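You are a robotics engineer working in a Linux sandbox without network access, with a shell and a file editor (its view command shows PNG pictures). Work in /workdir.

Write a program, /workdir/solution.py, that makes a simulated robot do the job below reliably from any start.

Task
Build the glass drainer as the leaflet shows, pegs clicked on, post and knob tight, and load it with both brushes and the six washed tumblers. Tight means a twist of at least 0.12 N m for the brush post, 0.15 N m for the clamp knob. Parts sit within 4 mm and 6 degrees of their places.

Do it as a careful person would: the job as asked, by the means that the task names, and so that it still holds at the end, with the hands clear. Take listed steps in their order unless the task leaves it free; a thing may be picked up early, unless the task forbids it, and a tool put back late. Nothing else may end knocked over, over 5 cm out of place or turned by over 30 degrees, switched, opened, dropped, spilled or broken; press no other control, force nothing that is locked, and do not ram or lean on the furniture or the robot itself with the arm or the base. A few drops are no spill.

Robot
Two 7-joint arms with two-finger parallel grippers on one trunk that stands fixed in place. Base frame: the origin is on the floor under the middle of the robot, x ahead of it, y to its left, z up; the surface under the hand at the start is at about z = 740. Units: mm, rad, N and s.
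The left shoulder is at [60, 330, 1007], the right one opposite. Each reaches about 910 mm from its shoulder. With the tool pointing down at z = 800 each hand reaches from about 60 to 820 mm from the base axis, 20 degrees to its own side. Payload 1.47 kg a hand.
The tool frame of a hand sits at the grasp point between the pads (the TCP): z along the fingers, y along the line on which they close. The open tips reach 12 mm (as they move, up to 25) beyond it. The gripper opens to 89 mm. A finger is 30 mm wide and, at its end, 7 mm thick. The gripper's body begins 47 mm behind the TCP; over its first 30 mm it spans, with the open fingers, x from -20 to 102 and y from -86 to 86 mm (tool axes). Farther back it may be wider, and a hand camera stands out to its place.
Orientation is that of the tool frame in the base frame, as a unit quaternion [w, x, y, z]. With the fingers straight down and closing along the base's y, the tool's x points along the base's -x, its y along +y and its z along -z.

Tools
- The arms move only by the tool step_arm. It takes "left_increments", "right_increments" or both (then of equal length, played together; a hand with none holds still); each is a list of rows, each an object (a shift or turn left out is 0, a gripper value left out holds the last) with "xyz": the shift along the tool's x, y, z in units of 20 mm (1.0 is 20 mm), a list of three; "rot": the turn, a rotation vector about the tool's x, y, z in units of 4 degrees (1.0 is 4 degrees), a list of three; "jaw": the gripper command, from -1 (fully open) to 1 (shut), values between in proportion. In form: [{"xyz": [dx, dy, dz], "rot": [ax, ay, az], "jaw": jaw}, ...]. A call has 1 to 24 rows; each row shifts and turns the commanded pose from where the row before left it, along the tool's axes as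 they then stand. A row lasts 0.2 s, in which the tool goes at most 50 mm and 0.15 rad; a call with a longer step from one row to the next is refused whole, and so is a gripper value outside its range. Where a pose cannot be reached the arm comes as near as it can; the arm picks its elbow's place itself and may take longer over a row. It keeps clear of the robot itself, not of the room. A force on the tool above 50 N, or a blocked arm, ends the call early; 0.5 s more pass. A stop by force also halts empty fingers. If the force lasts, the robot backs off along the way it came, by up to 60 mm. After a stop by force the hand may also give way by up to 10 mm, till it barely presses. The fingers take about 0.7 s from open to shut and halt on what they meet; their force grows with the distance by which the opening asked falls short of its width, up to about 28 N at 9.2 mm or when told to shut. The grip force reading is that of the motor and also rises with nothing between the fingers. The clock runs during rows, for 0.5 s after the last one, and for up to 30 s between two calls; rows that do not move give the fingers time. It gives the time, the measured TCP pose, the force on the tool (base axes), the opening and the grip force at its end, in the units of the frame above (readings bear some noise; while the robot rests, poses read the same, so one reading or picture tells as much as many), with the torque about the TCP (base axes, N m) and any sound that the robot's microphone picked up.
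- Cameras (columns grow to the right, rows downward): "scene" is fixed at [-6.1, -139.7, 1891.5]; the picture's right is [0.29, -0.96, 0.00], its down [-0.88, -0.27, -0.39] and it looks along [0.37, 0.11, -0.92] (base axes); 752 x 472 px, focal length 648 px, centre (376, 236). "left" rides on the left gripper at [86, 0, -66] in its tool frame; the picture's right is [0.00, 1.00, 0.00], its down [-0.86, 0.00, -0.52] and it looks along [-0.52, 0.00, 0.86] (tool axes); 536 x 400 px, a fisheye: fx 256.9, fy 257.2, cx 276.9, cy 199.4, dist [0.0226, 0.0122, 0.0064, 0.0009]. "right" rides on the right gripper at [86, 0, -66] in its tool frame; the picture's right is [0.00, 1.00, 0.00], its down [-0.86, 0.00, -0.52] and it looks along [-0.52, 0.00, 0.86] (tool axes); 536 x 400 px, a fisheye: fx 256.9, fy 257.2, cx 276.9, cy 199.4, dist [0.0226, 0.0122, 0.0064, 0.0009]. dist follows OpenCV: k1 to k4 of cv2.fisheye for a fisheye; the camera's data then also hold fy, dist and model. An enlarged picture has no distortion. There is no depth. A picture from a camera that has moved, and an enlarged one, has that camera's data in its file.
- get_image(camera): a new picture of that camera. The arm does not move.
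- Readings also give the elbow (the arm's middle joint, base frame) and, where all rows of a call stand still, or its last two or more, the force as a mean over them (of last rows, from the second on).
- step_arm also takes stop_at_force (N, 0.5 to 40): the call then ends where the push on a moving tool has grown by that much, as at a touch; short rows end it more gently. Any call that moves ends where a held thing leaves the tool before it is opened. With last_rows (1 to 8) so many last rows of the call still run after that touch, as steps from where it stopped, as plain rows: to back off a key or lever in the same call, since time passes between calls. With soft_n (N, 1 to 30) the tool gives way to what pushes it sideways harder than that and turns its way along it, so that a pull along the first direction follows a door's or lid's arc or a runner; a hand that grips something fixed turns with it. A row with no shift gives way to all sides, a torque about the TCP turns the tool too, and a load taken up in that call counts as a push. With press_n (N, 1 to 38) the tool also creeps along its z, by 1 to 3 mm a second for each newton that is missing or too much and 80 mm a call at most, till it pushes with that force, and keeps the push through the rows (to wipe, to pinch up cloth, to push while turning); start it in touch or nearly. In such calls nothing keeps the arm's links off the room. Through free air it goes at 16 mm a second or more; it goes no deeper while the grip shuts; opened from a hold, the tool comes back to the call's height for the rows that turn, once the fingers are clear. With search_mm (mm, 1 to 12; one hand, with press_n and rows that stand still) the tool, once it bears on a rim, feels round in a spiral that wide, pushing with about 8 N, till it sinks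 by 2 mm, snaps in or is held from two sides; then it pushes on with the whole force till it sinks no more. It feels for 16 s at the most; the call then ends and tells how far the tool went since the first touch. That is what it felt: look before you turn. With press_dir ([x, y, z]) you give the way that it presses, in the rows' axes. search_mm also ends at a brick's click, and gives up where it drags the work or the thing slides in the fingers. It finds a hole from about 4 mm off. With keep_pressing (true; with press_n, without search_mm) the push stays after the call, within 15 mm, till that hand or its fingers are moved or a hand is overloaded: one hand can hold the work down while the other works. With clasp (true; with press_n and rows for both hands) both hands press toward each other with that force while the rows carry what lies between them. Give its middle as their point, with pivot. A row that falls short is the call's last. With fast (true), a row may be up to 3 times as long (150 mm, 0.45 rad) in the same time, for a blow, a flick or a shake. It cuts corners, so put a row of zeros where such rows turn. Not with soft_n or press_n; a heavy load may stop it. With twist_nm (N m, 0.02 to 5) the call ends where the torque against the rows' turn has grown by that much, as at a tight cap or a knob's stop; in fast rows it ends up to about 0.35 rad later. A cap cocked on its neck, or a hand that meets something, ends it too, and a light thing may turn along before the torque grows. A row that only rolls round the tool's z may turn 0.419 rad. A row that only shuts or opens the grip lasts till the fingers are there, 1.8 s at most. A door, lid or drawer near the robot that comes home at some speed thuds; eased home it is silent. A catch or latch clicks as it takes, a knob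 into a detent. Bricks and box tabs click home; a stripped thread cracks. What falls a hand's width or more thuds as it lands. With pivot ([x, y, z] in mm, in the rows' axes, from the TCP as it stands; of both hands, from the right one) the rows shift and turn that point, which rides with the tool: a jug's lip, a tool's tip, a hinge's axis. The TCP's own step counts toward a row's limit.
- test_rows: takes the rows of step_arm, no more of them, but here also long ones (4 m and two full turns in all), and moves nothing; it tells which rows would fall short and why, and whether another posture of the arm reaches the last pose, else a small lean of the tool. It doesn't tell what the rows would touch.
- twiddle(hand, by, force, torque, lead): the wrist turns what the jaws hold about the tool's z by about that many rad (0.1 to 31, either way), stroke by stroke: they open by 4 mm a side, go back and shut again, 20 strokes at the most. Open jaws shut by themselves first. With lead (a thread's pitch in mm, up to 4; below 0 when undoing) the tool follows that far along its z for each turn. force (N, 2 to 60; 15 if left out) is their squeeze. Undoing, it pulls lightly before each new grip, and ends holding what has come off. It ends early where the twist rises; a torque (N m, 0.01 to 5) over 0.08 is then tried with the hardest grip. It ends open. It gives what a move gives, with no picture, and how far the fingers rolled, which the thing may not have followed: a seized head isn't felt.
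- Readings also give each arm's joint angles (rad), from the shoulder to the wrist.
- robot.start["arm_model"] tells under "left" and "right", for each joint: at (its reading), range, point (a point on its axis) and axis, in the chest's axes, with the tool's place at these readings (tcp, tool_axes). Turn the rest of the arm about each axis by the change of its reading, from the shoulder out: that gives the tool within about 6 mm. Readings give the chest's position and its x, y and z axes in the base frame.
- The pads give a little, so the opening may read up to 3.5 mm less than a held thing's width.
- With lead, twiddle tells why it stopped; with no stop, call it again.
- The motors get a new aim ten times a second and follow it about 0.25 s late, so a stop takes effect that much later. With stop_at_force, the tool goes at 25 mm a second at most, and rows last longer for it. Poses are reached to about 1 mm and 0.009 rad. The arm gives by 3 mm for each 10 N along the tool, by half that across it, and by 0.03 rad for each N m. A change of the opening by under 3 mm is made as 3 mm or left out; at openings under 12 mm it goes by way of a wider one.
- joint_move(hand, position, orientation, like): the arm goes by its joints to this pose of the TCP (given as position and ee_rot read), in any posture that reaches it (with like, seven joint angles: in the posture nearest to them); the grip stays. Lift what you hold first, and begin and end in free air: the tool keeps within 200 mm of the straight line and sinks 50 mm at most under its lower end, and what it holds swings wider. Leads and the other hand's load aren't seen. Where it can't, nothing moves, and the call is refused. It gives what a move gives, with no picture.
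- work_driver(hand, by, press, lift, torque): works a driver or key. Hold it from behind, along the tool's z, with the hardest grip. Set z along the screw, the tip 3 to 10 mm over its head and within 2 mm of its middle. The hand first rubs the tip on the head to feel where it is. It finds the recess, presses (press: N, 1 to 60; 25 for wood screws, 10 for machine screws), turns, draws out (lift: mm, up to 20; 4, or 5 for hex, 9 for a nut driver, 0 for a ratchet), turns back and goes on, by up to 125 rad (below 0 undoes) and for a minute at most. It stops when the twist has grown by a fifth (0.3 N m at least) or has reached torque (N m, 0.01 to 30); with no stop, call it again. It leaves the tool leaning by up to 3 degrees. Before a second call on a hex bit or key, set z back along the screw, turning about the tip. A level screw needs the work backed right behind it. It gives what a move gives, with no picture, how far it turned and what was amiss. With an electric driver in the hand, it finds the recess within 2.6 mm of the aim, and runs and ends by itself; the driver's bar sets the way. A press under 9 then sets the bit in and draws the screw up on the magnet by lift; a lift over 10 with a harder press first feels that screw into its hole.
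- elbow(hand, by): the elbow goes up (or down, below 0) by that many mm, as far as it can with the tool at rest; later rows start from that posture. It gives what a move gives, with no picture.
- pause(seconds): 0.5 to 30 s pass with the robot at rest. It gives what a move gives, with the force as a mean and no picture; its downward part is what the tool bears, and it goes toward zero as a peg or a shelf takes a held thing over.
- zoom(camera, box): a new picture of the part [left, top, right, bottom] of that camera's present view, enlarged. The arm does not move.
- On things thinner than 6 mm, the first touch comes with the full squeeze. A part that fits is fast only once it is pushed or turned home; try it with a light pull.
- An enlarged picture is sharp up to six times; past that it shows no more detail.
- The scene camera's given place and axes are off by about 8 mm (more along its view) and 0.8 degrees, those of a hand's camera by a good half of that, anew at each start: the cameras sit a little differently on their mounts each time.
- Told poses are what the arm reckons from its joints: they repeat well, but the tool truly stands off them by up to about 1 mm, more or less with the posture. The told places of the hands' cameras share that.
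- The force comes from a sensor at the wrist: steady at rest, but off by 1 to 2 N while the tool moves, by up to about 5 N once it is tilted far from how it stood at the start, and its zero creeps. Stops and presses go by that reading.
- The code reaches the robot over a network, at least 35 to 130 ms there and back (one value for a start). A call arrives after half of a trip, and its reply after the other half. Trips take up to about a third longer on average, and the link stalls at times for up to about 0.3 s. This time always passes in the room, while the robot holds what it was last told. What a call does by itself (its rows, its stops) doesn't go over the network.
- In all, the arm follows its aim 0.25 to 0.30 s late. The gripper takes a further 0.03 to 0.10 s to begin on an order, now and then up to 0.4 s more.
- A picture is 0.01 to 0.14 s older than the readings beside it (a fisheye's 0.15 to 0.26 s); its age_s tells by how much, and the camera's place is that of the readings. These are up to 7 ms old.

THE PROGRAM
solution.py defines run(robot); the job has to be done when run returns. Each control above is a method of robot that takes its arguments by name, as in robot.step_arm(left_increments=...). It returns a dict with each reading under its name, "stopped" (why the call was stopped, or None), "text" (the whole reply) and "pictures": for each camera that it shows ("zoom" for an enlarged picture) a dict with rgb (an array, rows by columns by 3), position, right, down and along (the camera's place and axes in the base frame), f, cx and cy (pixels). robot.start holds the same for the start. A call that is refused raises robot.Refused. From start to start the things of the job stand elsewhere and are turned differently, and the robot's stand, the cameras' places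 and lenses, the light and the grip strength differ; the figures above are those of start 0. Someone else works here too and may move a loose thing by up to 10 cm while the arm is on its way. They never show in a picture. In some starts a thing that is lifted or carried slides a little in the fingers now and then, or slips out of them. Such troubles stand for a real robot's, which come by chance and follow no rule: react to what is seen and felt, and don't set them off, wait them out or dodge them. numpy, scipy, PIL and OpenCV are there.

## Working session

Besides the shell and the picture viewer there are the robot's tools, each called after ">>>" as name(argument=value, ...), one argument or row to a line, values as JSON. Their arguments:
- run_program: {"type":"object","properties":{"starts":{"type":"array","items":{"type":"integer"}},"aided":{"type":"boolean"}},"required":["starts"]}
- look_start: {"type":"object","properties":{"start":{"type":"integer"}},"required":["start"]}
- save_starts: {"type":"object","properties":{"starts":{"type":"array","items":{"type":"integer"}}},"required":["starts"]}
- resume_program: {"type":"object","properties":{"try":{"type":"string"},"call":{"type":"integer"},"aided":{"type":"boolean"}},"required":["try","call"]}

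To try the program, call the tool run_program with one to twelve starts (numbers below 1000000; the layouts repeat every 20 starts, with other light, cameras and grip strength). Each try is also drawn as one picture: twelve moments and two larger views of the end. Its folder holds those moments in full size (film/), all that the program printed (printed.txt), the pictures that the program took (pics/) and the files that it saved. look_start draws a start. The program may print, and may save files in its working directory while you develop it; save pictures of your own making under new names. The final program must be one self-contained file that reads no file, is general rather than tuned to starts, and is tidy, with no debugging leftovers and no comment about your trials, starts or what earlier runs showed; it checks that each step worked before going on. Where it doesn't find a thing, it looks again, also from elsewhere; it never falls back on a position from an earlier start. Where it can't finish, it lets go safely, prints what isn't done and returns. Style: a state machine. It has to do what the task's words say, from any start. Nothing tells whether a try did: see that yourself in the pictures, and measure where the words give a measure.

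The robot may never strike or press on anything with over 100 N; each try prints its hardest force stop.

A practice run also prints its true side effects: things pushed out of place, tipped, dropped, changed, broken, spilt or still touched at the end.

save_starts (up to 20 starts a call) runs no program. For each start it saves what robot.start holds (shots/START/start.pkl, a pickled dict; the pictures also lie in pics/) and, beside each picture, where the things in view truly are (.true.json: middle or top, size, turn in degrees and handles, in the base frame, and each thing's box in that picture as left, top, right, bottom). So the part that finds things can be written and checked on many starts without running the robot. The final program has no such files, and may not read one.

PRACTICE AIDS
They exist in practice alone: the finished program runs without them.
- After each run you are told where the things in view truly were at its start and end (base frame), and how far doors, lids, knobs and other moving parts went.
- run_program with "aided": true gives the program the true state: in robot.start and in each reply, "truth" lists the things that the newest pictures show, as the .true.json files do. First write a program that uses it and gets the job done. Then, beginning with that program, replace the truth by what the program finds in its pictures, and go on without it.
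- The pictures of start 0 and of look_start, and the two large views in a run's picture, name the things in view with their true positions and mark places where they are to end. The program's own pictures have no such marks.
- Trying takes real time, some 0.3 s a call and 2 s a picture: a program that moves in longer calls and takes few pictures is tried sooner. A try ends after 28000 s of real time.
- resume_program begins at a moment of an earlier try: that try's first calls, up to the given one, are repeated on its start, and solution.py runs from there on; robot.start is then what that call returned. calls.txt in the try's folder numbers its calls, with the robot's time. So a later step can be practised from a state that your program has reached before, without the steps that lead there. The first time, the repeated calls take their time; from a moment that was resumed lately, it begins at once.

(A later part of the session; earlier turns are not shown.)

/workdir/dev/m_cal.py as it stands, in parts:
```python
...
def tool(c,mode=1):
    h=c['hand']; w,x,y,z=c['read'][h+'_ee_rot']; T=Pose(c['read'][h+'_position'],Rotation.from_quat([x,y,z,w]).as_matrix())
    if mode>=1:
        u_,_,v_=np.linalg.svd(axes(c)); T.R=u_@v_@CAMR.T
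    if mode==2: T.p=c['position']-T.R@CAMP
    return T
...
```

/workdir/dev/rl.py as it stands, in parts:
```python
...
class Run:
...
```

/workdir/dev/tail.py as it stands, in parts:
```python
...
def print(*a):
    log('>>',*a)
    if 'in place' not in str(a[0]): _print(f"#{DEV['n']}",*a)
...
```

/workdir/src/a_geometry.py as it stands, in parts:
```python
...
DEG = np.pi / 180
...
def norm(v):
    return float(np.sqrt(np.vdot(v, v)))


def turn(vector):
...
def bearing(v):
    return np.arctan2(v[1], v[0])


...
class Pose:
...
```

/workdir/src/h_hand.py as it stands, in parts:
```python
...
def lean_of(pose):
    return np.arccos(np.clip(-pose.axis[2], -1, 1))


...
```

View /workdir/runs/045_start65/film.png

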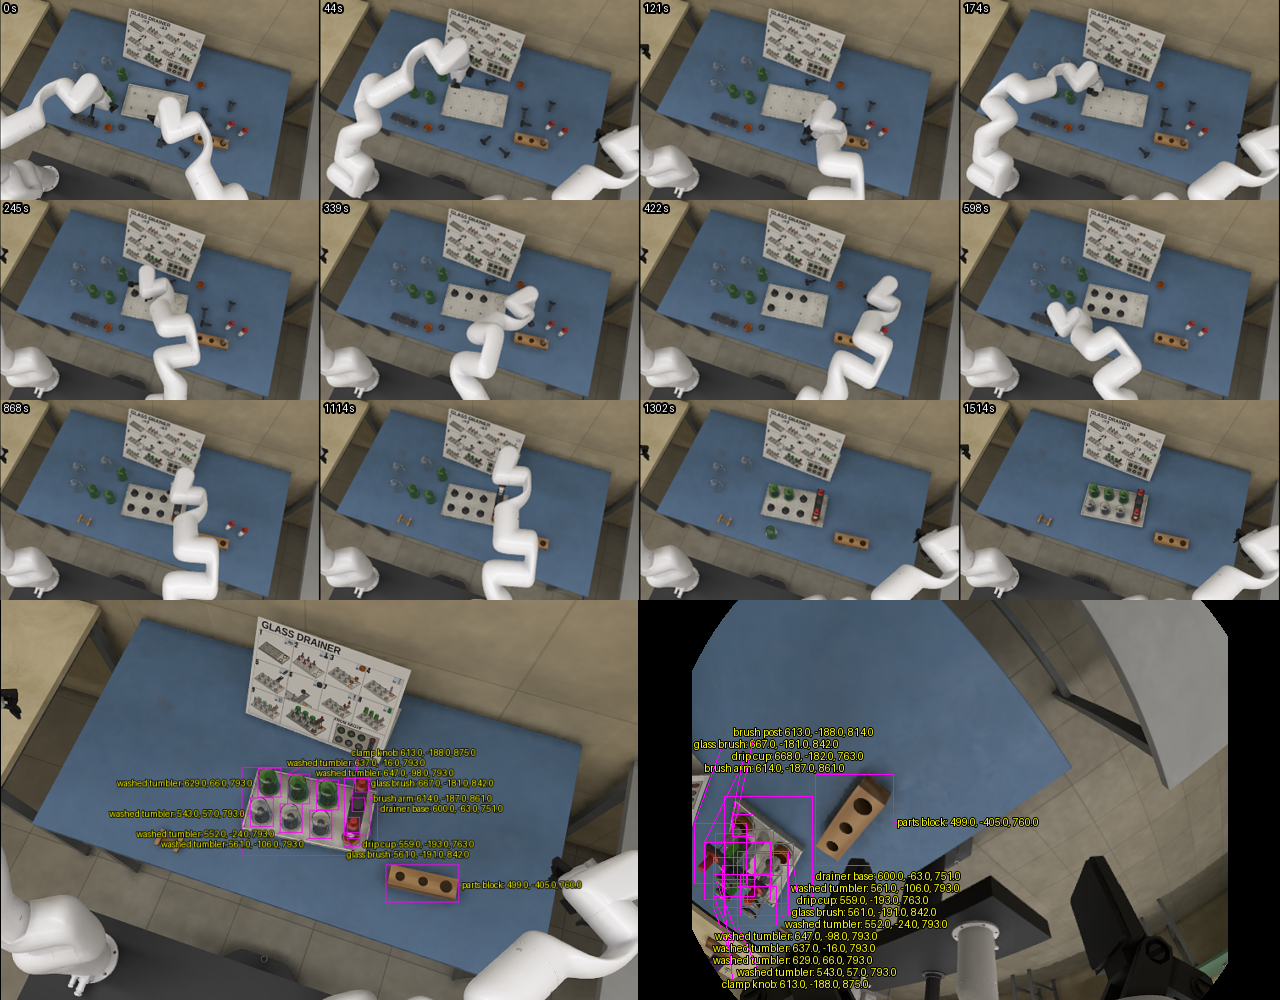

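```bash
cd /workdir/dev; cat > truth.txt <<'E'
54: drainer base middle [414.0, 53.0, 751.0], turned -97.0 degrees; washed tumbler middle [451.0, 9.0, 793.0], turned 5.0 degrees; washed tumbler middle [462.0, 92.0, 793.0], turned -145.0 degrees; washed tumbler middle [470.0, 174.0, 793.0], turned -111.0 degrees; washed tumbler middle [376.0, 103.0, 793.0], turned -97.0 degrees; washed tumbler middle [366.0, 18.0, 793.0], turned 37.0 degrees; washed tumbler middle [386.0, 183.0, 793.0], turned -80.0 degrees; brush arm middle [400.0, -70.0, 861.0], turned -97.0 degrees; drip cup middle [452.0, -77.0, 763.0], turned 129.0 degrees; glass brush middle [454.0, -76.0, 842.0], turned 25.0 degrees; drip cup middle [345.0, -64.0, 763.0], turned -30.0 degrees; glass brush middle [347.0, -63.0, 842.0], turned -49.0 degrees; draining peg middle [367.0, 20.0, 781.0], turned 14.0 degrees; brush post middle [399.0, -71.0, 814.0], turned -52.0 degrees; clamp knob middle [399.0, -71.0, 875.0], turned 9.0 degrees
57: drainer base middle [453.0, -42.0, 751.0], turned -89.0 degrees; washed tumbler middle [497.0, -81.0, 793.0], turned -37.0 degrees; washed tumbler middle [496.0, 2.0, 793.0], turned -102.0 degrees; washed tumbler middle [494.0, 84.0, 793.0], turned -38.0 degrees; washed tumbler middle [409.0, 2.0, 793.0], turned -72.0 degrees; washed tumbler middle [410.0, -80.0, 793.0], turned -76.0 degrees; washed tumbler middle [409.0, 83.0, 793.0], turned -36.0 degrees; brush arm middle [455.0, -166.0, 861.0], turned -89.0 degrees; drip cup middle [509.0, -165.0, 763.0], turned 112.0 degrees; glass brush middle [507.0, -166.0, 842.0], turned -82.0 degrees; drip cup middle [401.0, -168.0, 763.0], turned -66.0 degrees; glass brush middle [401.0, -167.0, 842.0], turned -84.0 degrees; draining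 peg middle [411.0, -82.0, 781.0], turned -21.0 degrees; brush post middle [455.0, -167.0, 814.0], turned -75.0 degrees; clamp knob middle [455.0, -167.0, 875.0], turned 155.0 degrees
59: drainer base middle [600.0, 100.0, 751.0], turned -90.0 degrees; washed tumbler middle [643.0, 59.0, 793.0], turned -39.0 degrees; washed tumbler middle [643.0, 144.0, 793.0], turned -113.0 degrees; washed tumbler middle [643.0, 224.0, 793.0], turned -87.0 degrees; washed tumbler middle [556.0, 145.0, 793.0], turned -38.0 degrees; washed tumbler middle [557.0, 61.0, 793.0], turned -151.0 degrees; washed tumbler middle [556.0, 225.0, 793.0], turned -26.0 degrees; brush arm middle [599.0, -24.0, 861.0], turned -91.0 degrees; drip cup middle [654.0, -25.0, 763.0], turned 3.0 degrees; glass brush middle [546.0, -23.0, 842.0], turned -70.0 degrees; drip cup middle [545.0, -25.0, 763.0], turned -78.0 degrees; glass brush middle [654.0, -24.0, 842.0], turned 120.0 degrees; draining peg middle [557.0, 61.0, 781.0], turned -69.0 degrees; brush post middle [600.0, -25.0, 814.0], turned -76.0 degrees; clamp knob middle [600.0, -25.0, 875.0], turned -119.0 degrees
75: drainer base middle [649.0, 12.0, 751.0], turned 88.0 degrees; washed tumbler middle [608.0, 54.0, 793.0], turned 90.0 degrees; washed tumbler middle [604.0, -29.0, 793.0], turned 161.0 degrees; washed tumbler middle [600.0, -112.0, 793.0], turned -50.0 degrees; washed tumbler middle [691.0, -32.0, 793.0], turned -92.0 degrees; washed tumbler middle [693.0, 50.0, 793.0], turned -101.0 degrees; washed tumbler middle [687.0, -115.0, 793.0], turned 86.0 degrees; brush arm middle [654.0, 137.0, 861.0], turned -92.0 degrees; drip cup middle [708.0, 136.0, 763.0], turned -140.0 degrees; glass brush middle [709.0, 134.0, 842.0], turned -168.0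 degrees; drip cup middle [599.0, 138.0, 763.0], turned -48.0 degrees; glass brush middle [601.0, 140.0, 842.0], turned -57.0 degrees; draining peg middle [693.0, 50.0, 781.0], turned -10.0 degrees; brush post middle [653.0, 137.0, 814.0], turned 47.0 degrees; clamp knob middle [653.0, 137.0, 875.0], turned 146.0 degrees
61: drainer base middle [510.0, -61.0, 751.0], turned -93.0 degrees; washed tumbler middle [550.0, -103.0, 793.0], turned -29.0 degrees; washed tumbler middle [560.0, 62.0, 793.0], turned -103.0 degrees; washed tumbler middle [555.0, -19.0, 793.0], turned -126.0 degrees; washed tumbler middle [463.0, -97.0, 793.0], turned -134.0 degrees; washed tumbler middle [469.0, -15.0, 793.0], turned -46.0 degrees; washed tumbler middle [474.0, 67.0, 793.0], turned -30.0 degrees; brush arm middle [503.0, -185.0, 861.0], turned -93.0 degrees; drip cup middle [449.0, -182.0, 763.0], turned 169.0 degrees; glass brush middle [449.0, -182.0, 842.0], turned -133.0 degrees; drip cup middle [557.0, -188.0, 763.0], turned -69.0 degrees; glass brush middle [557.0, -187.0, 842.0], turned -170.0 degrees; draining peg middle [465.0, -97.0, 781.0], turned 36.0 degrees; brush post middle [503.0, -186.0, 814.0], turned -64.0 degrees; clamp knob middle [503.0, -186.0, 875.0], turned -80.0 degrees
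69: drainer base middle [536.0, 46.0, 751.0], turned -90.0 degrees; washed tumbler middle [579.0, 6.0, 793.0], turned -36.0 degrees; washed tumbler middle [579.0, 89.0, 793.0], turned -129.0 degrees; washed tumbler middle [579.0, 172.0, 793.0], turned -79.0 degrees; washed tumbler middle [493.0, 90.0, 793.0], turned -85.0 degrees; washed tumbler middle [494.0, 8.0, 793.0], turned -119.0 degrees; washed tumbler middle [495.0, 171.0, 793.0], turned -61.0 degrees; brush arm middle [535.0, -79.0, 861.0], turned -90.0 degrees; drip cup middle [481.0, -78.0, 763.0], turned 68.0 degrees; glass brush middle [483.0, -78.0, 842.0], turned -78.0 degrees; drip cup middle [590.0, -78.0, 763.0], turned 63.0 degrees; glass brush middle [589.0, -78.0, 842.0], turned 99.0 degrees; draining peg middle [493.0, 7.0, 781.0], turned -69.0 degrees; brush post middle [535.0, -79.0, 814.0], turned -60.0 degrees; clamp knob middle [535.0, -79.0, 875.0], turned -77.0 degrees
62: drainer base middle [480.0, 38.0, 751.0], turned -88.0 degrees; washed tumbler middle [525.0, 2.0, 793.0], turned -2.0 degrees; washed tumbler middle [521.0, 83.0, 793.0], turned -100.0 degrees; washed tumbler middle [518.0, 166.0, 793.0], turned -57.0 degrees; washed tumbler middle [435.0, 80.0, 793.0], turned -109.0 degrees; washed tumbler middle [438.0, -4.0, 793.0], turned 17.0 degrees; washed tumbler middle [433.0, 162.0, 793.0], turned -39.0 degrees; brush arm middle [485.0, -86.0, 861.0], turned -87.0 degrees; drip cup middle [540.0, -84.0, 763.0], turned 102.0 degrees; glass brush middle [538.0, -83.0, 842.0], turned -32.0 degrees; drip cup middle [432.0, -88.0, 763.0], turned -19.0 degrees; glass brush middle [432.0, -87.0, 842.0], turned -27.0 degrees; draining peg middle [439.0, -3.0, 781.0], turned -7.0 degrees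; brush post middle [486.0, -87.0, 814.0], turned -73.0 degrees; clamp knob middle [486.0, -87.0, 875.0], turned -104.0 degrees
63: drainer base middle [600.0, -49.0, 751.0], turned -90.0 degrees; washed tumbler middle [643.0, -88.0, 793.0], turned -154.0 degrees; washed tumbler middle [642.0, 76.0, 793.0], turned -89.0 degrees; washed tumbler middle [643.0, -6.0, 793.0], turned -117.0 degrees; washed tumbler middle [557.0, -5.0, 793.0], turned -88.0 degrees; washed tumbler middle [557.0, -87.0, 793.0], turned -103.0 degrees; washed tumbler middle [559.0, 75.0, 793.0], turned -67.0 degrees; brush arm middle [599.0, -174.0, 861.0], turned -90.0 degrees; drip cup middle [653.0, -174.0, 763.0], turned 154.0 degrees; glass brush middle [652.0, -174.0, 842.0], turned -83.0 degrees; drip cup middle [545.0, -174.0, 763.0], turned 115.0 degrees; glass brush middle [545.0, -174.0, 842.0], turned -117.0 degrees; draining peg middle [557.0, -88.0, 781.0], turned -19.0 degrees; brush post middle [600.0, -174.0, 814.0], turned -60.0 degrees; clamp knob middle [600.0, -174.0, 875.0], turned 161.0 degrees
64: drainer base middle [495.0, -12.0, 751.0], turned -88.0 degrees; washed tumbler middle [540.0, -49.0, 793.0], turned -29.0 degrees; washed tumbler middle [536.0, 32.0, 793.0], turned -94.0 degrees; washed tumbler middle [533.0, 116.0, 793.0], turned -76.0 degrees; washed tumbler middle [454.0, -51.0, 793.0], turned -150.0 degrees; washed tumbler middle [450.0, 31.0, 793.0], turned -86.0 degrees; washed tumbler middle [449.0, 111.0, 793.0], turned -35.0 degrees; brush arm middle [500.0, -136.0, 861.0], turned -88.0 degrees; drip cup middle [445.0, -138.0, 763.0], turned -85.0 degrees; glass brush middle [554.0, -133.0, 842.0], turned 115.0 degrees; drip cup middle [554.0, -135.0, 763.0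], turned 84.0 degrees; glass brush middle [446.0, -138.0, 842.0], turned 137.0 degrees; draining peg middle [454.0, -52.0, 781.0], turned 172.0 degrees; brush post middle [499.0, -137.0, 814.0], turned -73.0 degrees; clamp knob middle [499.0, -137.0, 875.0], turned 66.0 degrees
65: drainer base middle [600.0, -63.0, 751.0], turned -84.0 degrees; washed tumbler middle [647.0, -98.0, 793.0], turned 63.0 degrees; washed tumbler middle [637.0, -16.0, 793.0], turned -100.0 degrees; washed tumbler middle [629.0, 66.0, 793.0], turned -67.0 degrees; washed tumbler middle [552.0, -24.0, 793.0], turned -24.0 degrees; washed tumbler middle [561.0, -106.0, 793.0], turned -70.0 degrees; washed tumbler middle [543.0, 57.0, 793.0], turned -39.0 degrees; brush arm middle [614.0, -187.0, 861.0], turned -84.0 degrees; drip cup middle [668.0, -182.0, 763.0], turned -134.0 degrees; glass brush middle [667.0, -181.0, 842.0], turned 120.0 degrees; drip cup middle [559.0, -193.0, 763.0], turned -64.0 degrees; glass brush middle [561.0, -191.0, 842.0], turned -123.0 degrees; draining peg middle [561.0, -107.0, 781.0], turned 134.0 degrees; brush post middle [613.0, -188.0, 814.0], turned -40.0 degrees; clamp knob middle [613.0, -188.0, 875.0], turned 18.0 degrees
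66: drainer base middle [455.0, -57.0, 751.0], turned 101.0 degrees; washed tumbler middle [406.0, -24.0, 793.0], turned -136.0 degrees; washed tumbler middle [435.0, -188.0, 793.0], turned -120.0 degrees; washed tumbler middle [420.0, -107.0, 793.0], turned -119.0 degrees; washed tumbler middle [504.0, -91.0, 793.0], turned -69.0 degrees; washed tumbler middle [519.0, -172.0, 793.0], turned -53.0 degrees; washed tumbler middle [489.0, -11.0, 793.0], turned -64.0 degrees; brush arm middle [432.0, 66.0, 861.0], turned -80.0 degrees; drip cup middle [485.0, 76.0, 763.0], turned -3.0 degrees; glass brush middle [485.0, 75.0, 842.0], turned -159.0 degrees; drip cup middle [379.0, 55.0, 763.0], turned 106.0 degrees; glass brush middle [379.0, 57.0, 842.0], turned 7.0 degrees; draining peg middle [490.0, -11.0, 781.0], turned 48.0 degrees; brush post middle [431.0, 66.0, 814.0], turned -80.0 degrees; clamp knob middle [431.0, 66.0, 875.0], turned -159.0 degrees
78: drainer base middle [493.0, 98.0, 751.0], turned 107.0 degrees; washed tumbler middle [441.0, 125.0, 793.0], turned 168.0 degrees; washed tumbler middle [487.0, -34.0, 793.0], turned -70.0 degrees; washed tumbler middle [462.0, 45.0, 793.0], turned -104.0 degrees; washed tumbler middle [522.0, 150.0, 793.0], turned -123.0 degrees; washed tumbler middle [545.0, 70.0, 793.0], turned -54.0 degrees; washed tumbler middle [570.0, -9.0, 793.0], turned -31.0 degrees; brush arm middle [457.0, 218.0, 861.0], turned -74.0 degrees; drip cup middle [405.0, 201.0, 763.0], turned 105.0 degrees; glass brush middle [508.0, 233.0, 842.0], turned 30.0 degrees; drip cup middle [509.0, 232.0, 763.0], turned 84.0 degrees; glass brush middle [404.0, 204.0, 842.0], turned 139.0 degrees; draining peg middle [523.0, 147.0, 781.0], turned -130.0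 degrees; brush post middle [457.0, 218.0, 814.0], turned -45.0 degrees; clamp knob middle [457.0, 218.0, 875.0], turned 89.0 degrees
E
cat > tr.py <<'E'
import re,numpy as np
from scipy.optimize import least_squares
np.set_printoptions(precision=1,suppress=True,linewidth=200)
ST=np.array([[-125.1+82.05*i,s*43.0] for s in(1,-1) for i in range(3)]); RG=np.array([[124.7,54.3],[124.7,-54.3]]); TH=np.array([[124.7,0]])
PL={'washed tumbler':ST,'draining peg':ST,'drip cup':RG,'glass brush':RG*[1,54/54.3],'brush post':TH,'clamp knob':TH,'brush arm':TH,'drainer base':np.zeros((1,2))}
for l in open('truth.txt'):
    T=[(m[0].strip(),np.array(eval(m[1])),float(m[2])) for m in re.findall(r'([a-z ]+) middle (\[[^\]]+\]), turned (-?[\d.]+)',l)]; T=[t for t in T if t[0] in PL]
    def loc(x,p): a=np.radians(x[2]); return (p[:2]-x[:2])@np.array([[np.cos(a),-np.sin(a)],[np.sin(a),np.cos(a)]])
    def off(x,t): d=loc(x,t[1])-PL[t[0]]; return d[np.argmin(np.hypot(*d.T))]
    x0=np.r_[T[0][1][:2],T[0][2]]
    x=least_squares(lambda x:np.r_[np.concatenate([off(x,t) for t in T if t[0] in('drainer base','draining peg','brush post','drip cup')]),x[2]-x0[2]],x0).x
    g=lambda n:np.array([np.hypot(*off(x,t)) for t in T if t[0]==n])
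    print(l.split(':')[0],'tumblers',g('washed tumbler'),'brushes',g('glass brush'),'cups',g('drip cup'),'plate',g('brush arm'),'turn %.1f'%[(t[2]-x[2]+90)%180-90 for t in T if t[0]=='brush arm'][0], 'z',sorted({(t[0][-3:],t[1][2]) for t in T}-{('ase',751),('ler',793),('arm',861),('cup',763),('ush',842),('peg',781),('ost',814),('nob',875)}))
E
python tr.py
```

```text
54 tumblers [1.  1.5 3.1 2.  1.9 1. ] brushes [2.1 2.1] cups [0.7 0.2] plate [1.4] turn 0.1 z []
57 tumblers [0.9 1.  0.5 1.8 1.9 1.7] brushes [2.2 0.8] cups [0.8 0.3] plate [0.7] turn -0.1 z []
59 tumblers [1.7 1.2 0.8 2.3 0.2 1.2] brushes [1.8 1. ] cups [0.  0.5] plate [1.1] turn -0.9 z []
75 tumblers [1.5 1.  2.4 0.1 0.4 1.6] brushes [2.3 2.3] cups [1.  0.6] plate [0.9] turn -0.2 z []
61 tumblers [1.1 0.3 1.3 1.9 0.7 0.5] brushes [0.3 1.3] cups [0.3 0.4] plate [0.3] turn 0.2 z []
69 tumblers [1.1 0.1 0.9 0.6 1.4 1.8] brushes [1.6 0.8] cups [0.4 0.7] plate [0.7] turn 0.2 z []
62 tumblers [1.  0.4 1.  0.9 1.7 1.3] brushes [2.1 1.8] cups [0.1 0.9] plate [1.] turn 0.5 z []
63 tumblers [0.4 1.4 0.3 1.  1.1 1.9] brushes [1.4 0.5] cups [0.8 0.3] plate [0.5] turn 0.2 z []
64 tumblers [0.7 1.1 2.2 1.3 1.7 0.9] brushes [2.  0.7] cups [0.3 0.4] plate [0.9] turn 0.2 z []
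65 tumblers [0.2 1.3 0.8 1.5 0.9 1.3] brushes [0.8 2.7] cups [0.8 0.3] plate [1.] turn -0.1 z []
66 tumblers [2.8 1.5 1.1 1.5 2.  1.1] brushes [0.8 1.7] cups [0.3 0.8] plate [0.6] turn -0.9 z []
78 tumblers [2.5 1.  2.4 2.8 2.  0.8] brushes [0.9 2.9] cups [0.4 0.7] plate [1.] turn -0.7 z []
```

```bash
cd /workdir/dev; cat > tr2.py <<'E'
from rl import *
import re,io,contextlib
with contextlib.redirect_stdout(io.StringIO()): import tr
from scipy.optimize import least_squares
np.set_printoptions(precision=1,suppress=True,linewidth=200)
A=[]
for l in open('truth.txt'):
    s=l.split(':')[0]
    if not glob.glob(f'/workdir/runs/04[4-9]_start{s}/meta.pkl'): continue
    T=[(m[0].strip(),np.array(eval(m[1])),float(m[2])) for m in re.findall(r'([a-z ]+) middle (\[[^\]]+\]), turned (-?[\d.]+)',l)]; T=[t for t in T if t[0] in tr.PL]
    def loc(x,p): a=np.radians(x[2]); return (p[:2]-x[:2])@np.array([[np.cos(a),-np.sin(a)],[np.sin(a),np.cos(a)]])
    def off(x,t): d=loc(x,t[1])-tr.PL[t[0]]; return d[np.argmin(np.hypot(*d.T))]
    x0=np.r_[T[0][1][:2],T[0][2]]
    x=least_squares(lambda x:np.r_[np.concatenate([off(x,t) for t in T if t[0] in('drainer base','draining peg','brush post','drip cup')]),x[2]-x0[2]],x0).x
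    R=Run(f'04[4-9]_start{s}'); F=R.M['fits']
    for i,f in enumerate(F):
        if f['state']=='check' and 'tumbler' in f['kind']:
            seat,out=f['pose'][0],f['out'][0]; t=min([t for t in T if t[0]=='washed tumbler'],key=lambda t:norm(t[1][:2]-seat[:2]))
            true=(turn(np.radians(x[2])*Z)@np.r_[off(x,t),0])[:2]; m=R.M['snaps'][f['pics'][0]]
            ins=[g for g in F[:i] if g['state']=='carry'][-1]; tool=Pose(*R.M['snaps'][ins['pics'][0]]['tool']); Rt=turn(bearing(tool.R[:,0])*Z)[:2,:2]
            last=[g for g in F[i:] if g['state']=='inspect' and 'tumbler' in g['kind'] and norm(g['pose'][0]-seat)<10]
            l2=(last[0]['out'][0]-last[0]['pose'][0])[:2] if last else np.zeros(2)
            print(s,f['kind'][:5],m['hand'][0],'lean %.0f'%(lean_of(tool)/DEG),'sup %.2f'%f['sup'],'| tool frame: true',true@Rt,'check',(out-seat)[:2]@Rt,'inspect',l2@Rt,'seat err',(seat[:2]-(t[1][:2]-true))@Rt)
            A.append(np.r_[true@Rt,(out-seat)[:2]@Rt,l2@Rt,(seat[:2]-(t[1][:2]-true))@Rt])
A=np.array(A); np.set_printoptions(precision=2); print('mean',A.mean(0),'sd',A.std(0)); print('true-check sd',(A[:,:2]-A[:,2:4]).std(0),(A[:,:2]-A[:,2:4]).mean(0))
E
python tr2.py
```

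```text
54 green l lean 0 sup 0.90 | tool frame: true [-2.9  1.1] check [-2.2  1.3] inspect [-1.5  1.3] seat err [-0.3 -0.1]
54 green l lean 0 sup 0.82 | tool frame: true [-1.4  0.4] check [-1.5  0.1] inspect [-1.1  1.6] seat err [0.6 0.4]
54 green l lean 1 sup 0.80 | tool frame: true [-0.7  0.7] check [-1.3  0.6] inspect [-0.3  0.6] seat err [-0.9 -0.1]
54 clear l lean 0 sup 0.70 | tool frame: true [-1.  0.] check [0.5 1.2] inspect [0.5 0.7] seat err [-0.  -0.6]
54 clear l lean 0 sup 0.76 | tool frame: true [-1.9  0.5] check [0.3 1.2] inspect [-1.3  1.1] seat err [ 0.8 -0.6]
54 clear l lean 0 sup 0.76 | tool frame: true [-1.8  0.5] check [ 0.2 -0.4] inspect [ 1.1 -1. ] seat err [-1.9  0.4]
57 green l lean 1 sup 0.96 | tool frame: true [0.4 0.4] check [-1.5  0.3] inspect [-0.6 -0.2] seat err [1.5 0.4]
57 green l lean 0 sup 0.96 | tool frame: true [0.3 0.9] check [-0.6  0.2] inspect [ 0.  -0.1] seat err [0.7 0.7]
57 green l lean 0 sup 0.93 | tool frame: true [-0.5 -0.8] check [-0.1  0. ] inspect [-0.1  0.1] seat err [-0.1 -0. ]
57 clear l lean 0 sup 0.83 | tool frame: true [0.9 1.4] check [1.1 0.7] inspect [0.7 1. ] seat err [0.9 0.9]
57 clear l lean 0 sup 0.88 | tool frame: true [-1.3  1.3] check [-1.4  0.7] inspect [1.9 0.1] seat err [0.2 0.6]
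57 clear l lean 15 sup 0.83 | tool frame: true [-1.9  0.4] check [-1.3  0.4] inspect [-1.8  0.7] seat err [-0.3  0.4]
59 green l lean 0 sup 0.95 | tool frame: true [ 0.  -0.8] check [-1.  -0.8] inspect [-0.2 -0.7] seat err [0.6 0.6]
59 green l lean 0 sup 0.93 | tool frame: true [-1.1  0.6] check [-1.9  0.1] inspect [-1.9  0.7] seat err [0.1 0.6]
59 green l lean 0 sup 0.86 | tool frame: true [-1.4 -1. ] check [-1.7 -1.5] inspect [-1.5 -0.6] seat err [0.1 0.5]
59 clear l lean 1 sup 0.88 | tool frame: true [-1.2 -0.3] check [-1.3 -0.3] inspect [-1.9  0.1] seat err [0.4 0.7]
59 clear l lean 0 sup 0.75 | tool frame: true [-2.2  0.7] check [-0.8  0.7] inspect [1.5 0.2] seat err [-0.   0.9]
59 clear l lean 15 sup 0.87 | tool frame: true [-0.   0.2] check [-0.2 -0.1] inspect [0.4 0.9] seat err [-0.2  0.5]
75 green l lean 15 sup 0.98 | tool frame: true [-1.7 -1.8] check [-0.6 -0.5] inspect [-0.4 -0.6] seat err [-1.7 -0.7]
75 green l lean 0 sup 0.92 | tool frame: true [-0.8 -0.6] check [-0.9  0.1] inspect [-1.2 -0.3] seat err [-0.8 -1. ]
75 green l lean 0 sup 0.93 | tool frame: true [-1.5 -0.3] check [-1.2  0.8] inspect [-1.3  0.8] seat err [ 0.3 -0.5]
75 clear l lean 30 sup 0.95 | tool frame: true [-0.6 -1.5] check [-0.1 -0.1] inspect [ 0. -0.] seat err [-0.8 -1. ]
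75 clear l lean 15 sup 0.85 | tool frame: true [0.  0.1] check [-0.1  0.6] inspect [-0.   0.8] seat err [-0.7 -0.8]
75 clear l lean 0 sup 0.88 | tool frame: true [-0.3 -0.3] check [-1.3 -0.1] inspect [ 0.2 -0. ] seat err [ 0.1 -0.5]
61 green l lean 0 sup 0.98 | tool frame: true [-0.2  0.3] check [-0.7  0.4] inspect [ 0.1 -0.3] seat err [-0.  -0.3]
61 green l lean 0 sup 0.85 | tool frame: true [-1.3  0.2] check [-1.1  0.6] inspect [-0.3  0.2] seat err [ 0.2 -0.1]
61 green l lean 0 sup 0.90 | tool frame: true [-1.1  0.2] check [-1.1  0.4] inspect [-1.3  0.2] seat err [-0.3  0.5]
61 clear l lean 0 sup 0.75 | tool frame: true [-0.4  0.3] check [-0.2  0.6] inspect [-0.8  0.5] seat err [ 0.1 -0.1]
61 clear l lean 0 sup 0.73 | tool frame: true [-0.6 -0.1] check [0.5 0.3] inspect [1. 0.] seat err [-0.1 -0.1]
61 clear l lean 15 sup 0.84 | tool frame: true [-1.1 -1.6] check [-0.8 -1.5] inspect [-1.  -1.1] seat err [-0.4  0. ]
69 green l lean 1 sup 0.96 | tool frame: true [-0.5  0.7] check [-1.2  1.5] inspect [-0.7  1.7] seat err [ 0.9 -0.8]
69 green l lean 0 sup 0.88 | tool frame: true [ 0.1 -0. ] check [-0.9  0.1] inspect [-0.4  0.2] seat err [1.2 0.5]
69 green l lean 1 sup 0.89 | tool frame: true [-0.8 -0.8] check [-0.6 -0.2] inspect [-0.1  0.4] seat err [-0.8 -0.9]
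69 clear l lean 0 sup 0.87 | tool frame: true [1.8 0. ] check [2.5 0.8] inspect [2.3 1.4] seat err [ 0.7 -0.8]
69 clear l lean 0 sup 0.81 | tool frame: true [-0.4  0.5] check [1. 1.] inspect [1.5 0.8] seat err [ 1.1 -0.4]
69 clear l lean 15 sup 0.81 | tool frame: true [0.  1.4] check [0.3 2. ] inspect [-0.6  2.3] seat err [ 1. -0.]
mean [-0.75  0.08 -0.58  0.31 -0.24  0.37  0.06 -0.02] sd [0.91 0.78 0.94 0.73 1.05 0.76 0.75 0.57]
true-check sd [0.89 0.56] [-0.17 -0.22]
```

```bash
cd /workdir; grep -h "gap .*tumbler" runs/044_*/log.txt | cut -c1-100 | head -40; grep -h -A0 "fit .* tumbler pic.* e\(0.8\|3\) " runs/044_start54/log.txt | cut -c1-150 | head -20
```

```text
    gap green tumbler 5N before 1.4 after 1.3 off [-0.6  1.2]
    gap green tumbler 5N before 2.0 after 2.0 off [ 0.3 -0.5]
    gap green tumbler 5N before 1.9 after 1.9 off [-0.3  0.4]
    gap clear tumbler 5N before 0.5 after -0.2 off [2.3 0.2]
    gap clear tumbler 5N before 2.8 after 2.8 off [0.6 0.3]
    gap clear tumbler 5N before 1.8 after 1.7 off [0.5 0.4]
    gap green tumbler 5N before 1.0 after 1.0 off [-0.1  0.5]
    gap green tumbler 5N before 0.8 after 0.8 off [ 0.  -0.4]
    gap green tumbler 5N before 0.6 after 0.6 off [-0.1 -0.6]
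    gap clear tumbler 5N before -1.3 after -1.2 off [0.4 0.1]
    gap clear tumbler 5N before 1.4 after 1.3 off [-0.5  0.6]
    gap clear tumbler 5N before 0.3 after 0.3 off [-0.8  1.5]
    gap green tumbler 5N before 1.2 after 1.2 off [ 0.1 -0.8]
    gap green tumbler 5N before 1.7 after 1.7 off [0.2 0.4]
    gap green tumbler 5N before 1.3 after 1.2 off [ 0.3 -2. ]
    gap clear tumbler 5N before 2.1 after 2.0 off [-0.8 -0.6]
    gap clear tumbler 5N before 1.3 after 1.3 off [-0.9  0.8]
    gap clear tumbler 5N before 1.4 after 1.3 off [-0.2 -0. ]
    gap green tumbler 5N before 0.6 after 0.6 off [0.2 0.6]
    gap green tumbler 5N before 0.6 after 0.6 off [0.6 0.7]
    gap green tumbler 5N before 0.9 after 0.9 off [-0.1 -0.1]
    gap clear tumbler 5N before 1.2 after 1.2 off [0.1 0.4]
    gap clear tumbler 5N before 1.2 after 1.2 off [ 0.4 -0. ]
    gap clear tumbler 5N before 0.2 after 0.1 off [-1.5  0.7]
    gap green tumbler 5N before 1.1 after 1.1 off [0.2 1.6]
    gap green tumbler 5N before 1.4 after 1.3 off [0.1 0.3]
    gap green tumbler 5N before 1.5 after 1.4 off [ 0.4 -0.3]
    gap clear tumbler 5N before -1.5 after -1.5 off [ 1.3 -0.7]
    gap clear tumbler 5N before 1.7 after 1.6 off [ 0.6 -0. ]
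    gap clear tumbler 5N before 1.8 after 1.7 off [1.1 0.8]
    gap green tumbler 5N before 1.3 after 1.2 off [-0.2 -0.6]
    gap green tumbler 5N before 1.7 after 1.7 off [ 0.4 -0.3]
    gap green tumbler 5N before 1.6 after 1.5 off [ 0.8 -0.3]
    gap clear tumbler 5N before -0.1 after -0.1 off [ 0.1 -0.2]
    gap clear tumbler 5N before 1.0 after 1.0 off [ 0.7 -0.2]
    gap clear tumbler 5N before 1.4 after 1.3 off [0.  0.1]
    fit 100 green tumbler pic88 e0.8 sup 0.94 tool-d [ 0.3  0.4 -0.3] mid [-0.1  0.3 -0.3] rot [-0.1  0.6 -0. ] at [473.1 171.4 832.6]
    fit 101 green tumbler pic88 e3 sup 0.94 tool-d [ 0.3  0.4 -0.3] mid [-0.1  0.3 -0.3] rot [-0.1  0.6 -0. ] at [473.1 171.4 832.5]
--
    fit 106 green tumbler pic92 e0.8 sup 0.95 tool-d [ 0.9 -0.3 -0.6] mid [ 1.3 -0.2 -0.6] rot [ 0.1 -0.6  0. ] at [462.2  88.9 832.9]
    fit 107 green tumbler pic92 e3 sup 0.95 tool-d [ 0.9 -0.3 -0.7] mid [ 1.3 -0.2 -0.7] rot [ 0.1 -0.6  0. ] at [462.2  88.9 832.9]
--
    fit 112 green tumbler pic96 e0.8 sup 0.89 tool-d [ 0.2  0.1 -0.6] mid [ 0.   0.1 -0.6] rot [-0.   0.2 -0. ] at [453.5   7.3 834.9]
    fit 113 green tumbler pic96 e3 sup 0.89 tool-d [ 0.2  0.1 -0.6] mid [ 0.   0.1 -0.6] rot [ 0.   0.3 -0. ] at [453.5   7.4 834.9]
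--
    fit 118 clear tumbler pic100 e0.8 sup 0.90 tool-d [-0.   0.6  1.4] mid [1.4 0.3 1.5] rot [-0.4 -1.9 -0. ] at [385.8 181.3 831. ]
    fit 119 clear tumbler pic100 e3 sup 0.89 tool-d [-0.   0.6  1.5] mid [1.3 0.3 1.5] rot [-0.4 -1.9 -0. ] at [385.8 181.3 831. ]
--
    fit 124 clear tumbler pic104 e0.8 sup 0.68 tool-d [ 2.2 -0.3  3.3] mid [-1.3 -0.3  3.5] rot [ 0.1  4.9 -0. ] at [378.8  98.9 829.2]
    fit 125 clear tumbler pic104 e3 sup 0.68 tool-d [ 1.1 -0.1  5.6] mid [-0.3 -0.2  5.6] rot [-0.1  2.   0. ] at [378.   99.7 827. ]
--
    fit 130 clear tumbler pic108 e0.8 sup 0.90 tool-d [ 1.1 -0.7 -0.1] mid [ 1.1 -0.6 -0.1] rot [ 0.2 -0.   0. ] at [366.8  20.5 829.6]
    fit 131 clear tumbler pic108 e3 sup 0.90 tool-d [ 1.1 -0.7 -0.1] mid [ 1.1 -0.6 -0.1] rot [ 0.2 -0.   0. ] at [366.8  20.5 829.7]
```

>>> run_program(
  starts=[67,68,70,71,72,73,76,80],
)

```text
start 67: the program ran to its end; ended at 1314 s after 567 calls; force stops 0; side effects: none; picture: runs/046_start67/film.png
truly, at the start (base frame, mm): 
truly, at the end (base frame, mm): drainer base middle [555.0, -1.0, 751.0], turned -91.0 degrees; washed tumbler middle [598.0, -41.0, 793.0], turned 16.0 degrees; washed tumbler middle [598.0, 42.0, 793.0], turned -139.0 degrees; washed tumbler middle [599.0, 124.0, 793.0], turned -78.0 degrees; washed tumbler middle [513.0, 43.0, 793.0], turned -120.0 degrees; washed tumbler middle [512.0, -40.0, 793.0], turned -99.0 degrees; washed tumbler middle [513.0, 125.0, 793.0], turned -91.0 degrees; brush arm middle [554.0, -126.0, 861.0], turned -91.0 degrees; drip cup middle [608.0, -126.0, 763.0], turned -139.0 degrees; glass brush middle [501.0, -123.0, 842.0], turned -46.0 degrees; drip cup middle [500.0, -125.0, 763.0], turned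 -128.0 degrees; glass brush middle [608.0, -126.0, 842.0], turned -171.0 degrees; draining peg middle [512.0, -40.0, 781.0], turned 171.0 degrees; brush post middle [554.0, -126.0, 814.0], turned -62.0 degrees; clamp knob middle [554.0, -126.0, 875.0], turned -16.0 degrees
looking for the peg again
the peg has slid in the fingers
the peg has slid in the fingers
the peg has slid in the fingers
post tightened to 0.34 N m
knob tightened to 0.35 N m
the plate's holes are 1.1 mm off their places
done

start 68: the program ran to its end; ended at 1329 s after 602 calls; force stops 0; side effects: none; picture: runs/046_start68/film.png
truly, at the start (base frame, mm): 
truly, at the end (base frame, mm): drainer base middle [601.0, 51.0, 751.0], turned -90.0 degrees; washed tumbler middle [643.0, 12.0, 793.0], turned 115.0 degrees; washed tumbler middle [643.0, 95.0, 793.0], turned -152.0 degrees; washed tumbler middle [644.0, 176.0, 793.0], turned -61.0 degrees; washed tumbler middle [557.0, 94.0, 793.0], turned -73.0 degrees; washed tumbler middle [557.0, 13.0, 793.0], turned -97.0 degrees; washed tumbler middle [558.0, 178.0, 793.0], turned -57.0 degrees; brush arm middle [601.0, -74.0, 861.0], turned 89.0 degrees; drip cup middle [655.0, -74.0, 763.0], turned -28.0 degrees; glass brush middle [655.0, -74.0, 842.0], turned 68.0 degrees; drip cup middle [546.0, -73.0, 763.0], turned -23.0 degrees; glass brush middle [547.0, -73.0, 842.0], turned -49.0 degrees; draining peg middle [557.0, 12.0, 781.0], turned -123.0 degrees; brush post middle [600.0, -74.0, 814.0], turned -60.0 degrees; clamp knob middle [600.0, -74.0, 875.0], turned -114.0 degrees
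looking for the peg again
the peg has slid in the fingers
post tightened to 0.27 N m
knob tightened to 0.32 N m
the plate's holes are 1.2 mm off their places
done

start 70: the program ran to its end; ended at 1305 s after 574 calls; force stops 0; side effects: none; picture: runs/046_start70/film.png
truly, at the start (base frame, mm): 
truly, at the end (base frame, mm): drainer base middle [560.0, 29.0, 751.0], turned -95.0 degrees; washed tumbler middle [601.0, -14.0, 793.0], turned -52.0 degrees; washed tumbler middle [607.0, 69.0, 793.0], turned -147.0 degrees; washed tumbler middle [613.0, 151.0, 793.0], turned -77.0 degrees; washed tumbler middle [514.0, -5.0, 793.0], turned -138.0 degrees; washed tumbler middle [520.0, 76.0, 793.0], turned -106.0 degrees; washed tumbler middle [528.0, 157.0, 793.0], turned -42.0 degrees; brush arm middle [551.0, -96.0, 861.0], turned 85.0 degrees; drip cup middle [496.0, -91.0, 763.0], turned -78.0 degrees; glass brush middle [497.0, -90.0, 842.0], turned 175.0 degrees; drip cup middle [604.0, -99.0, 763.0], turned 146.0 degrees; glass brush middle [604.0, -100.0, 842.0], turned 1.0 degrees; draining peg middle [514.0, -6.0, 781.0], turned 152.0 degrees; brush post middle [550.0, -96.0, 814.0], turned -68.0 degrees; clamp knob middle [550.0, -96.0, 875.0], turned -143.0 degrees; arm rest middle [449.0, 374.0, 746.0], turned -83.0 degrees
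looking for the peg again
post tightened to 0.33 N m
knob tightened to 0.31 N m
the plate's holes are 0.8 mm off their places
done

start 71: the program ran to its end; ended at 1361 s after 608 calls; force stops 0; side effects: none; picture: runs/046_start71/film.png
truly, at the start (base frame, mm): 
truly, at the end (base frame, mm): drainer base middle [524.0, 108.0, 751.0], turned -91.0 degrees; washed tumbler middle [567.0, 68.0, 793.0], turned -46.0 degrees; washed tumbler middle [568.0, 233.0, 793.0], turned -135.0 degrees; washed tumbler middle [567.0, 152.0, 793.0], turned -129.0 degrees; washed tumbler middle [483.0, 152.0, 793.0], turned -131.0 degrees; washed tumbler middle [482.0, 70.0, 793.0], turned -102.0 degrees; washed tumbler middle [486.0, 233.0, 793.0], turned -27.0 degrees; brush arm middle [522.0, -16.0, 861.0], turned -91.0 degrees; drip cup middle [578.0, -17.0, 763.0], turned -117.0 degrees; glass brush middle [468.0, -13.0, 842.0], turned -32.0 degrees; drip cup middle [469.0, -15.0, 763.0], turned 91.0 degrees; glass brush middle [577.0, -16.0, 842.0], turned -90.0 degrees; draining peg middle [481.0, 70.0, 781.0], turned -52.0 degrees; brush post middle [523.0, -17.0, 814.0], turned -46.0 degrees; clamp knob middle [523.0, -17.0, 875.0], turned 34.0 degrees
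the peg has slid in the fingers
post tightened to 0.33 N m
knob tightened to 0.31 N m
the plate's holes are 1.4 mm off their places
looking for the green tumbler again
done

start 72: the program ran to its end; ended at 1306 s after 584 calls; force stops 0; side effects: none; picture: runs/046_start72/film.png
truly, at the start (base frame, mm): 
truly, at the end (base frame, mm): drainer base middle [447.0, -57.0, 751.0], turned 92.0 degrees; washed tumbler middle [403.0, -19.0, 793.0], turned -160.0 degrees; washed tumbler middle [405.0, -101.0, 793.0], turned 160.0 degrees; washed tumbler middle [409.0, -183.0, 793.0], turned -61.0 degrees; washed tumbler middle [490.0, -98.0, 793.0], turned -48.0 degrees; washed tumbler middle [489.0, -16.0, 793.0], turned -59.0 degrees; washed tumbler middle [492.0, -180.0, 793.0], turned -60.0 degrees; brush arm middle [443.0, 67.0, 861.0], turned -89.0 degrees; drip cup middle [497.0, 70.0, 763.0], turned -171.0 degrees; glass brush middle [497.0, 69.0, 842.0], turned 88.0 degrees; drip cup middle [389.0, 66.0, 763.0], turned 156.0 degrees; glass brush middle [389.0, 67.0, 842.0], turned 100.0 degrees; draining peg middle [489.0, -17.0, 781.0], turned -38.0 degrees; brush post middle [443.0, 68.0, 814.0], turned -12.0 degrees; clamp knob middle [443.0, 68.0, 875.0], turned -108.0 degrees; parts block middle [398.0, -361.0, 760.0], turned -79.0 degrees
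post tightened to 0.32 N m
knob tightened to 0.31 N m
the plate's holes are 0.9 mm off their places
done

start 73: the program ran to its end; ended at 2183 s after 1009 calls; force stops 0; side effects: none; picture: runs/046_start73/film.png
truly, at the start (base frame, mm): 
truly, at the end (base frame, mm): 
setback in carry: the right arm did not get there: stopped in row 6 (right hand): the held thing left the tool; the commanded pose is now the measured one
setback in carry: the right arm did not get there: stopped in row 21 (right hand): the held thing left the tool; the commanded pose is now the measured one
looking for the cup again
post tightened to 0.32 N m
knob tightened to 0.31 N m
the plate's holes are 0.4 mm off their places
setback in carry: the left arm did not get there: stopped in row 6 (left hand): the held thing left the tool; the commanded pose is now the measured one
setback in choose: no green tumbler is to be had
setback in choose: no green tumbler is to be had
setback in choose: no green tumbler is to be had
setback in choose: no green tumbler is to be had
setback in choose: no green tumbler is to be had
setback in choose: no green tumbler is to be had
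setback in choose: no green tumbler is to be had
setback in choose: no green tumbler is to be had
setback in choose: no green tumbler is to be had
not done: 1 x green tumbler, 3 x clear tumbler

start 76: the program ran to its end; ended at 1334 s after 597 calls; force stops 0; side effects: none; picture: runs/046_start76/film.png
truly, at the start (base frame, mm): 
truly, at the end (base frame, mm): drainer base middle [500.0, -50.0, 751.0], turned -90.0 degrees; washed tumbler middle [543.0, -89.0, 793.0], turned -38.0 degrees; washed tumbler middle [543.0, -7.0, 793.0], turned -130.0 degrees; washed tumbler middle [543.0, 75.0, 793.0], turned -81.0 degrees; washed tumbler middle [457.0, -6.0, 793.0], turned -118.0 degrees; washed tumbler middle [456.0, -88.0, 793.0], turned -57.0 degrees; washed tumbler middle [458.0, 74.0, 793.0], turned -39.0 degrees; brush arm middle [500.0, -174.0, 861.0], turned -90.0 degrees; drip cup middle [446.0, -174.0, 763.0], turned -110.0 degrees; glass brush middle [446.0, -174.0, 842.0], turned -98.0 degrees; drip cup middle [554.0, -175.0, 763.0], turned -139.0 degrees; glass brush middle [553.0, -174.0, 842.0], turned 103.0 degrees; draining peg middle [457.0, -88.0, 781.0], turned -24.0 degrees; brush post middle [499.0, -175.0, 814.0], turned -59.0 degrees; clamp knob middle [499.0, -175.0, 875.0], turned 61.0 degrees; parts block middle [380.0, -360.0, 760.0], turned -90.0 degrees
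post tightened to 0.32 N m
knob tightened to 0.35 N m
the plate's holes are 0.6 mm off their places
done

start 80: the program ran to its end; ended at 1659 s after 727 calls; force stops 0; side effects: none; picture: runs/046_start80/film.png
truly, at the start (base frame, mm): 
truly, at the end (base frame, mm): drainer base middle [488.0, -16.0, 751.0], turned -93.0 degrees; washed tumbler middle [532.0, 24.0, 793.0], turned -132.0 degrees; washed tumbler middle [538.0, 106.0, 793.0], turned -64.0 degrees; washed tumbler middle [528.0, -58.0, 793.0], turned 23.0 degrees; washed tumbler middle [452.0, 112.0, 793.0], turned -46.0 degrees; washed tumbler middle [441.0, -51.0, 793.0], turned 21.0 degrees; washed tumbler middle [449.0, 30.0, 793.0], turned -93.0 degrees; brush arm middle [481.0, -141.0, 861.0], turned -93.0 degrees; drip cup middle [426.0, -137.0, 763.0], turned 169.0 degrees; glass brush middle [426.0, -139.0, 842.0], turned -51.0 degrees; drip cup middle [535.0, -143.0, 763.0], turned -58.0 degrees; glass brush middle [535.0, -143.0, 842.0], turned 145.0 degrees; draining peg middle [443.0, -53.0, 781.0], turned 19.0 degrees; brush post middle [480.0, -141.0, 814.0], turned -60.0 degrees; clamp knob middle [480.0, -141.0, 875.0], turned 77.0 degrees
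setback in insert: something is in the way of the peg
the peg has slid in the fingers
looking for the peg again
setback in carry: the right arm did not get there: stopped in row 20 (right hand): the held thing left the tool; the commanded pose is now the measured one
post tightened to 0.32 N m
knob tightened to 0.34 N m
the plate's holes are 0.8 mm off their places
done
```

```bash
cd /workdir; ls runs/046_start73/film runs/046_start73/pics | tail -30 | tr '\n' ' '; ls runs/046_start73/pics | wc -l
```

```text
961_right.json 961_right.png 965_left.json 965_left.png 968_left.json 968_left.png 971_left.json 971_left.png 977_left.json 977_left.png 978_right.json 978_right.png 981_left.json 981_left.png 982_right.json 982_right.png 985_left.json 985_left.png 986_right.json 986_right.png 989_left.json 989_left.png 990_right.json 990_right.png 995_left.json 995_left.png 996_right.json 996_right.png 999_left.json 999_left.png 556
```

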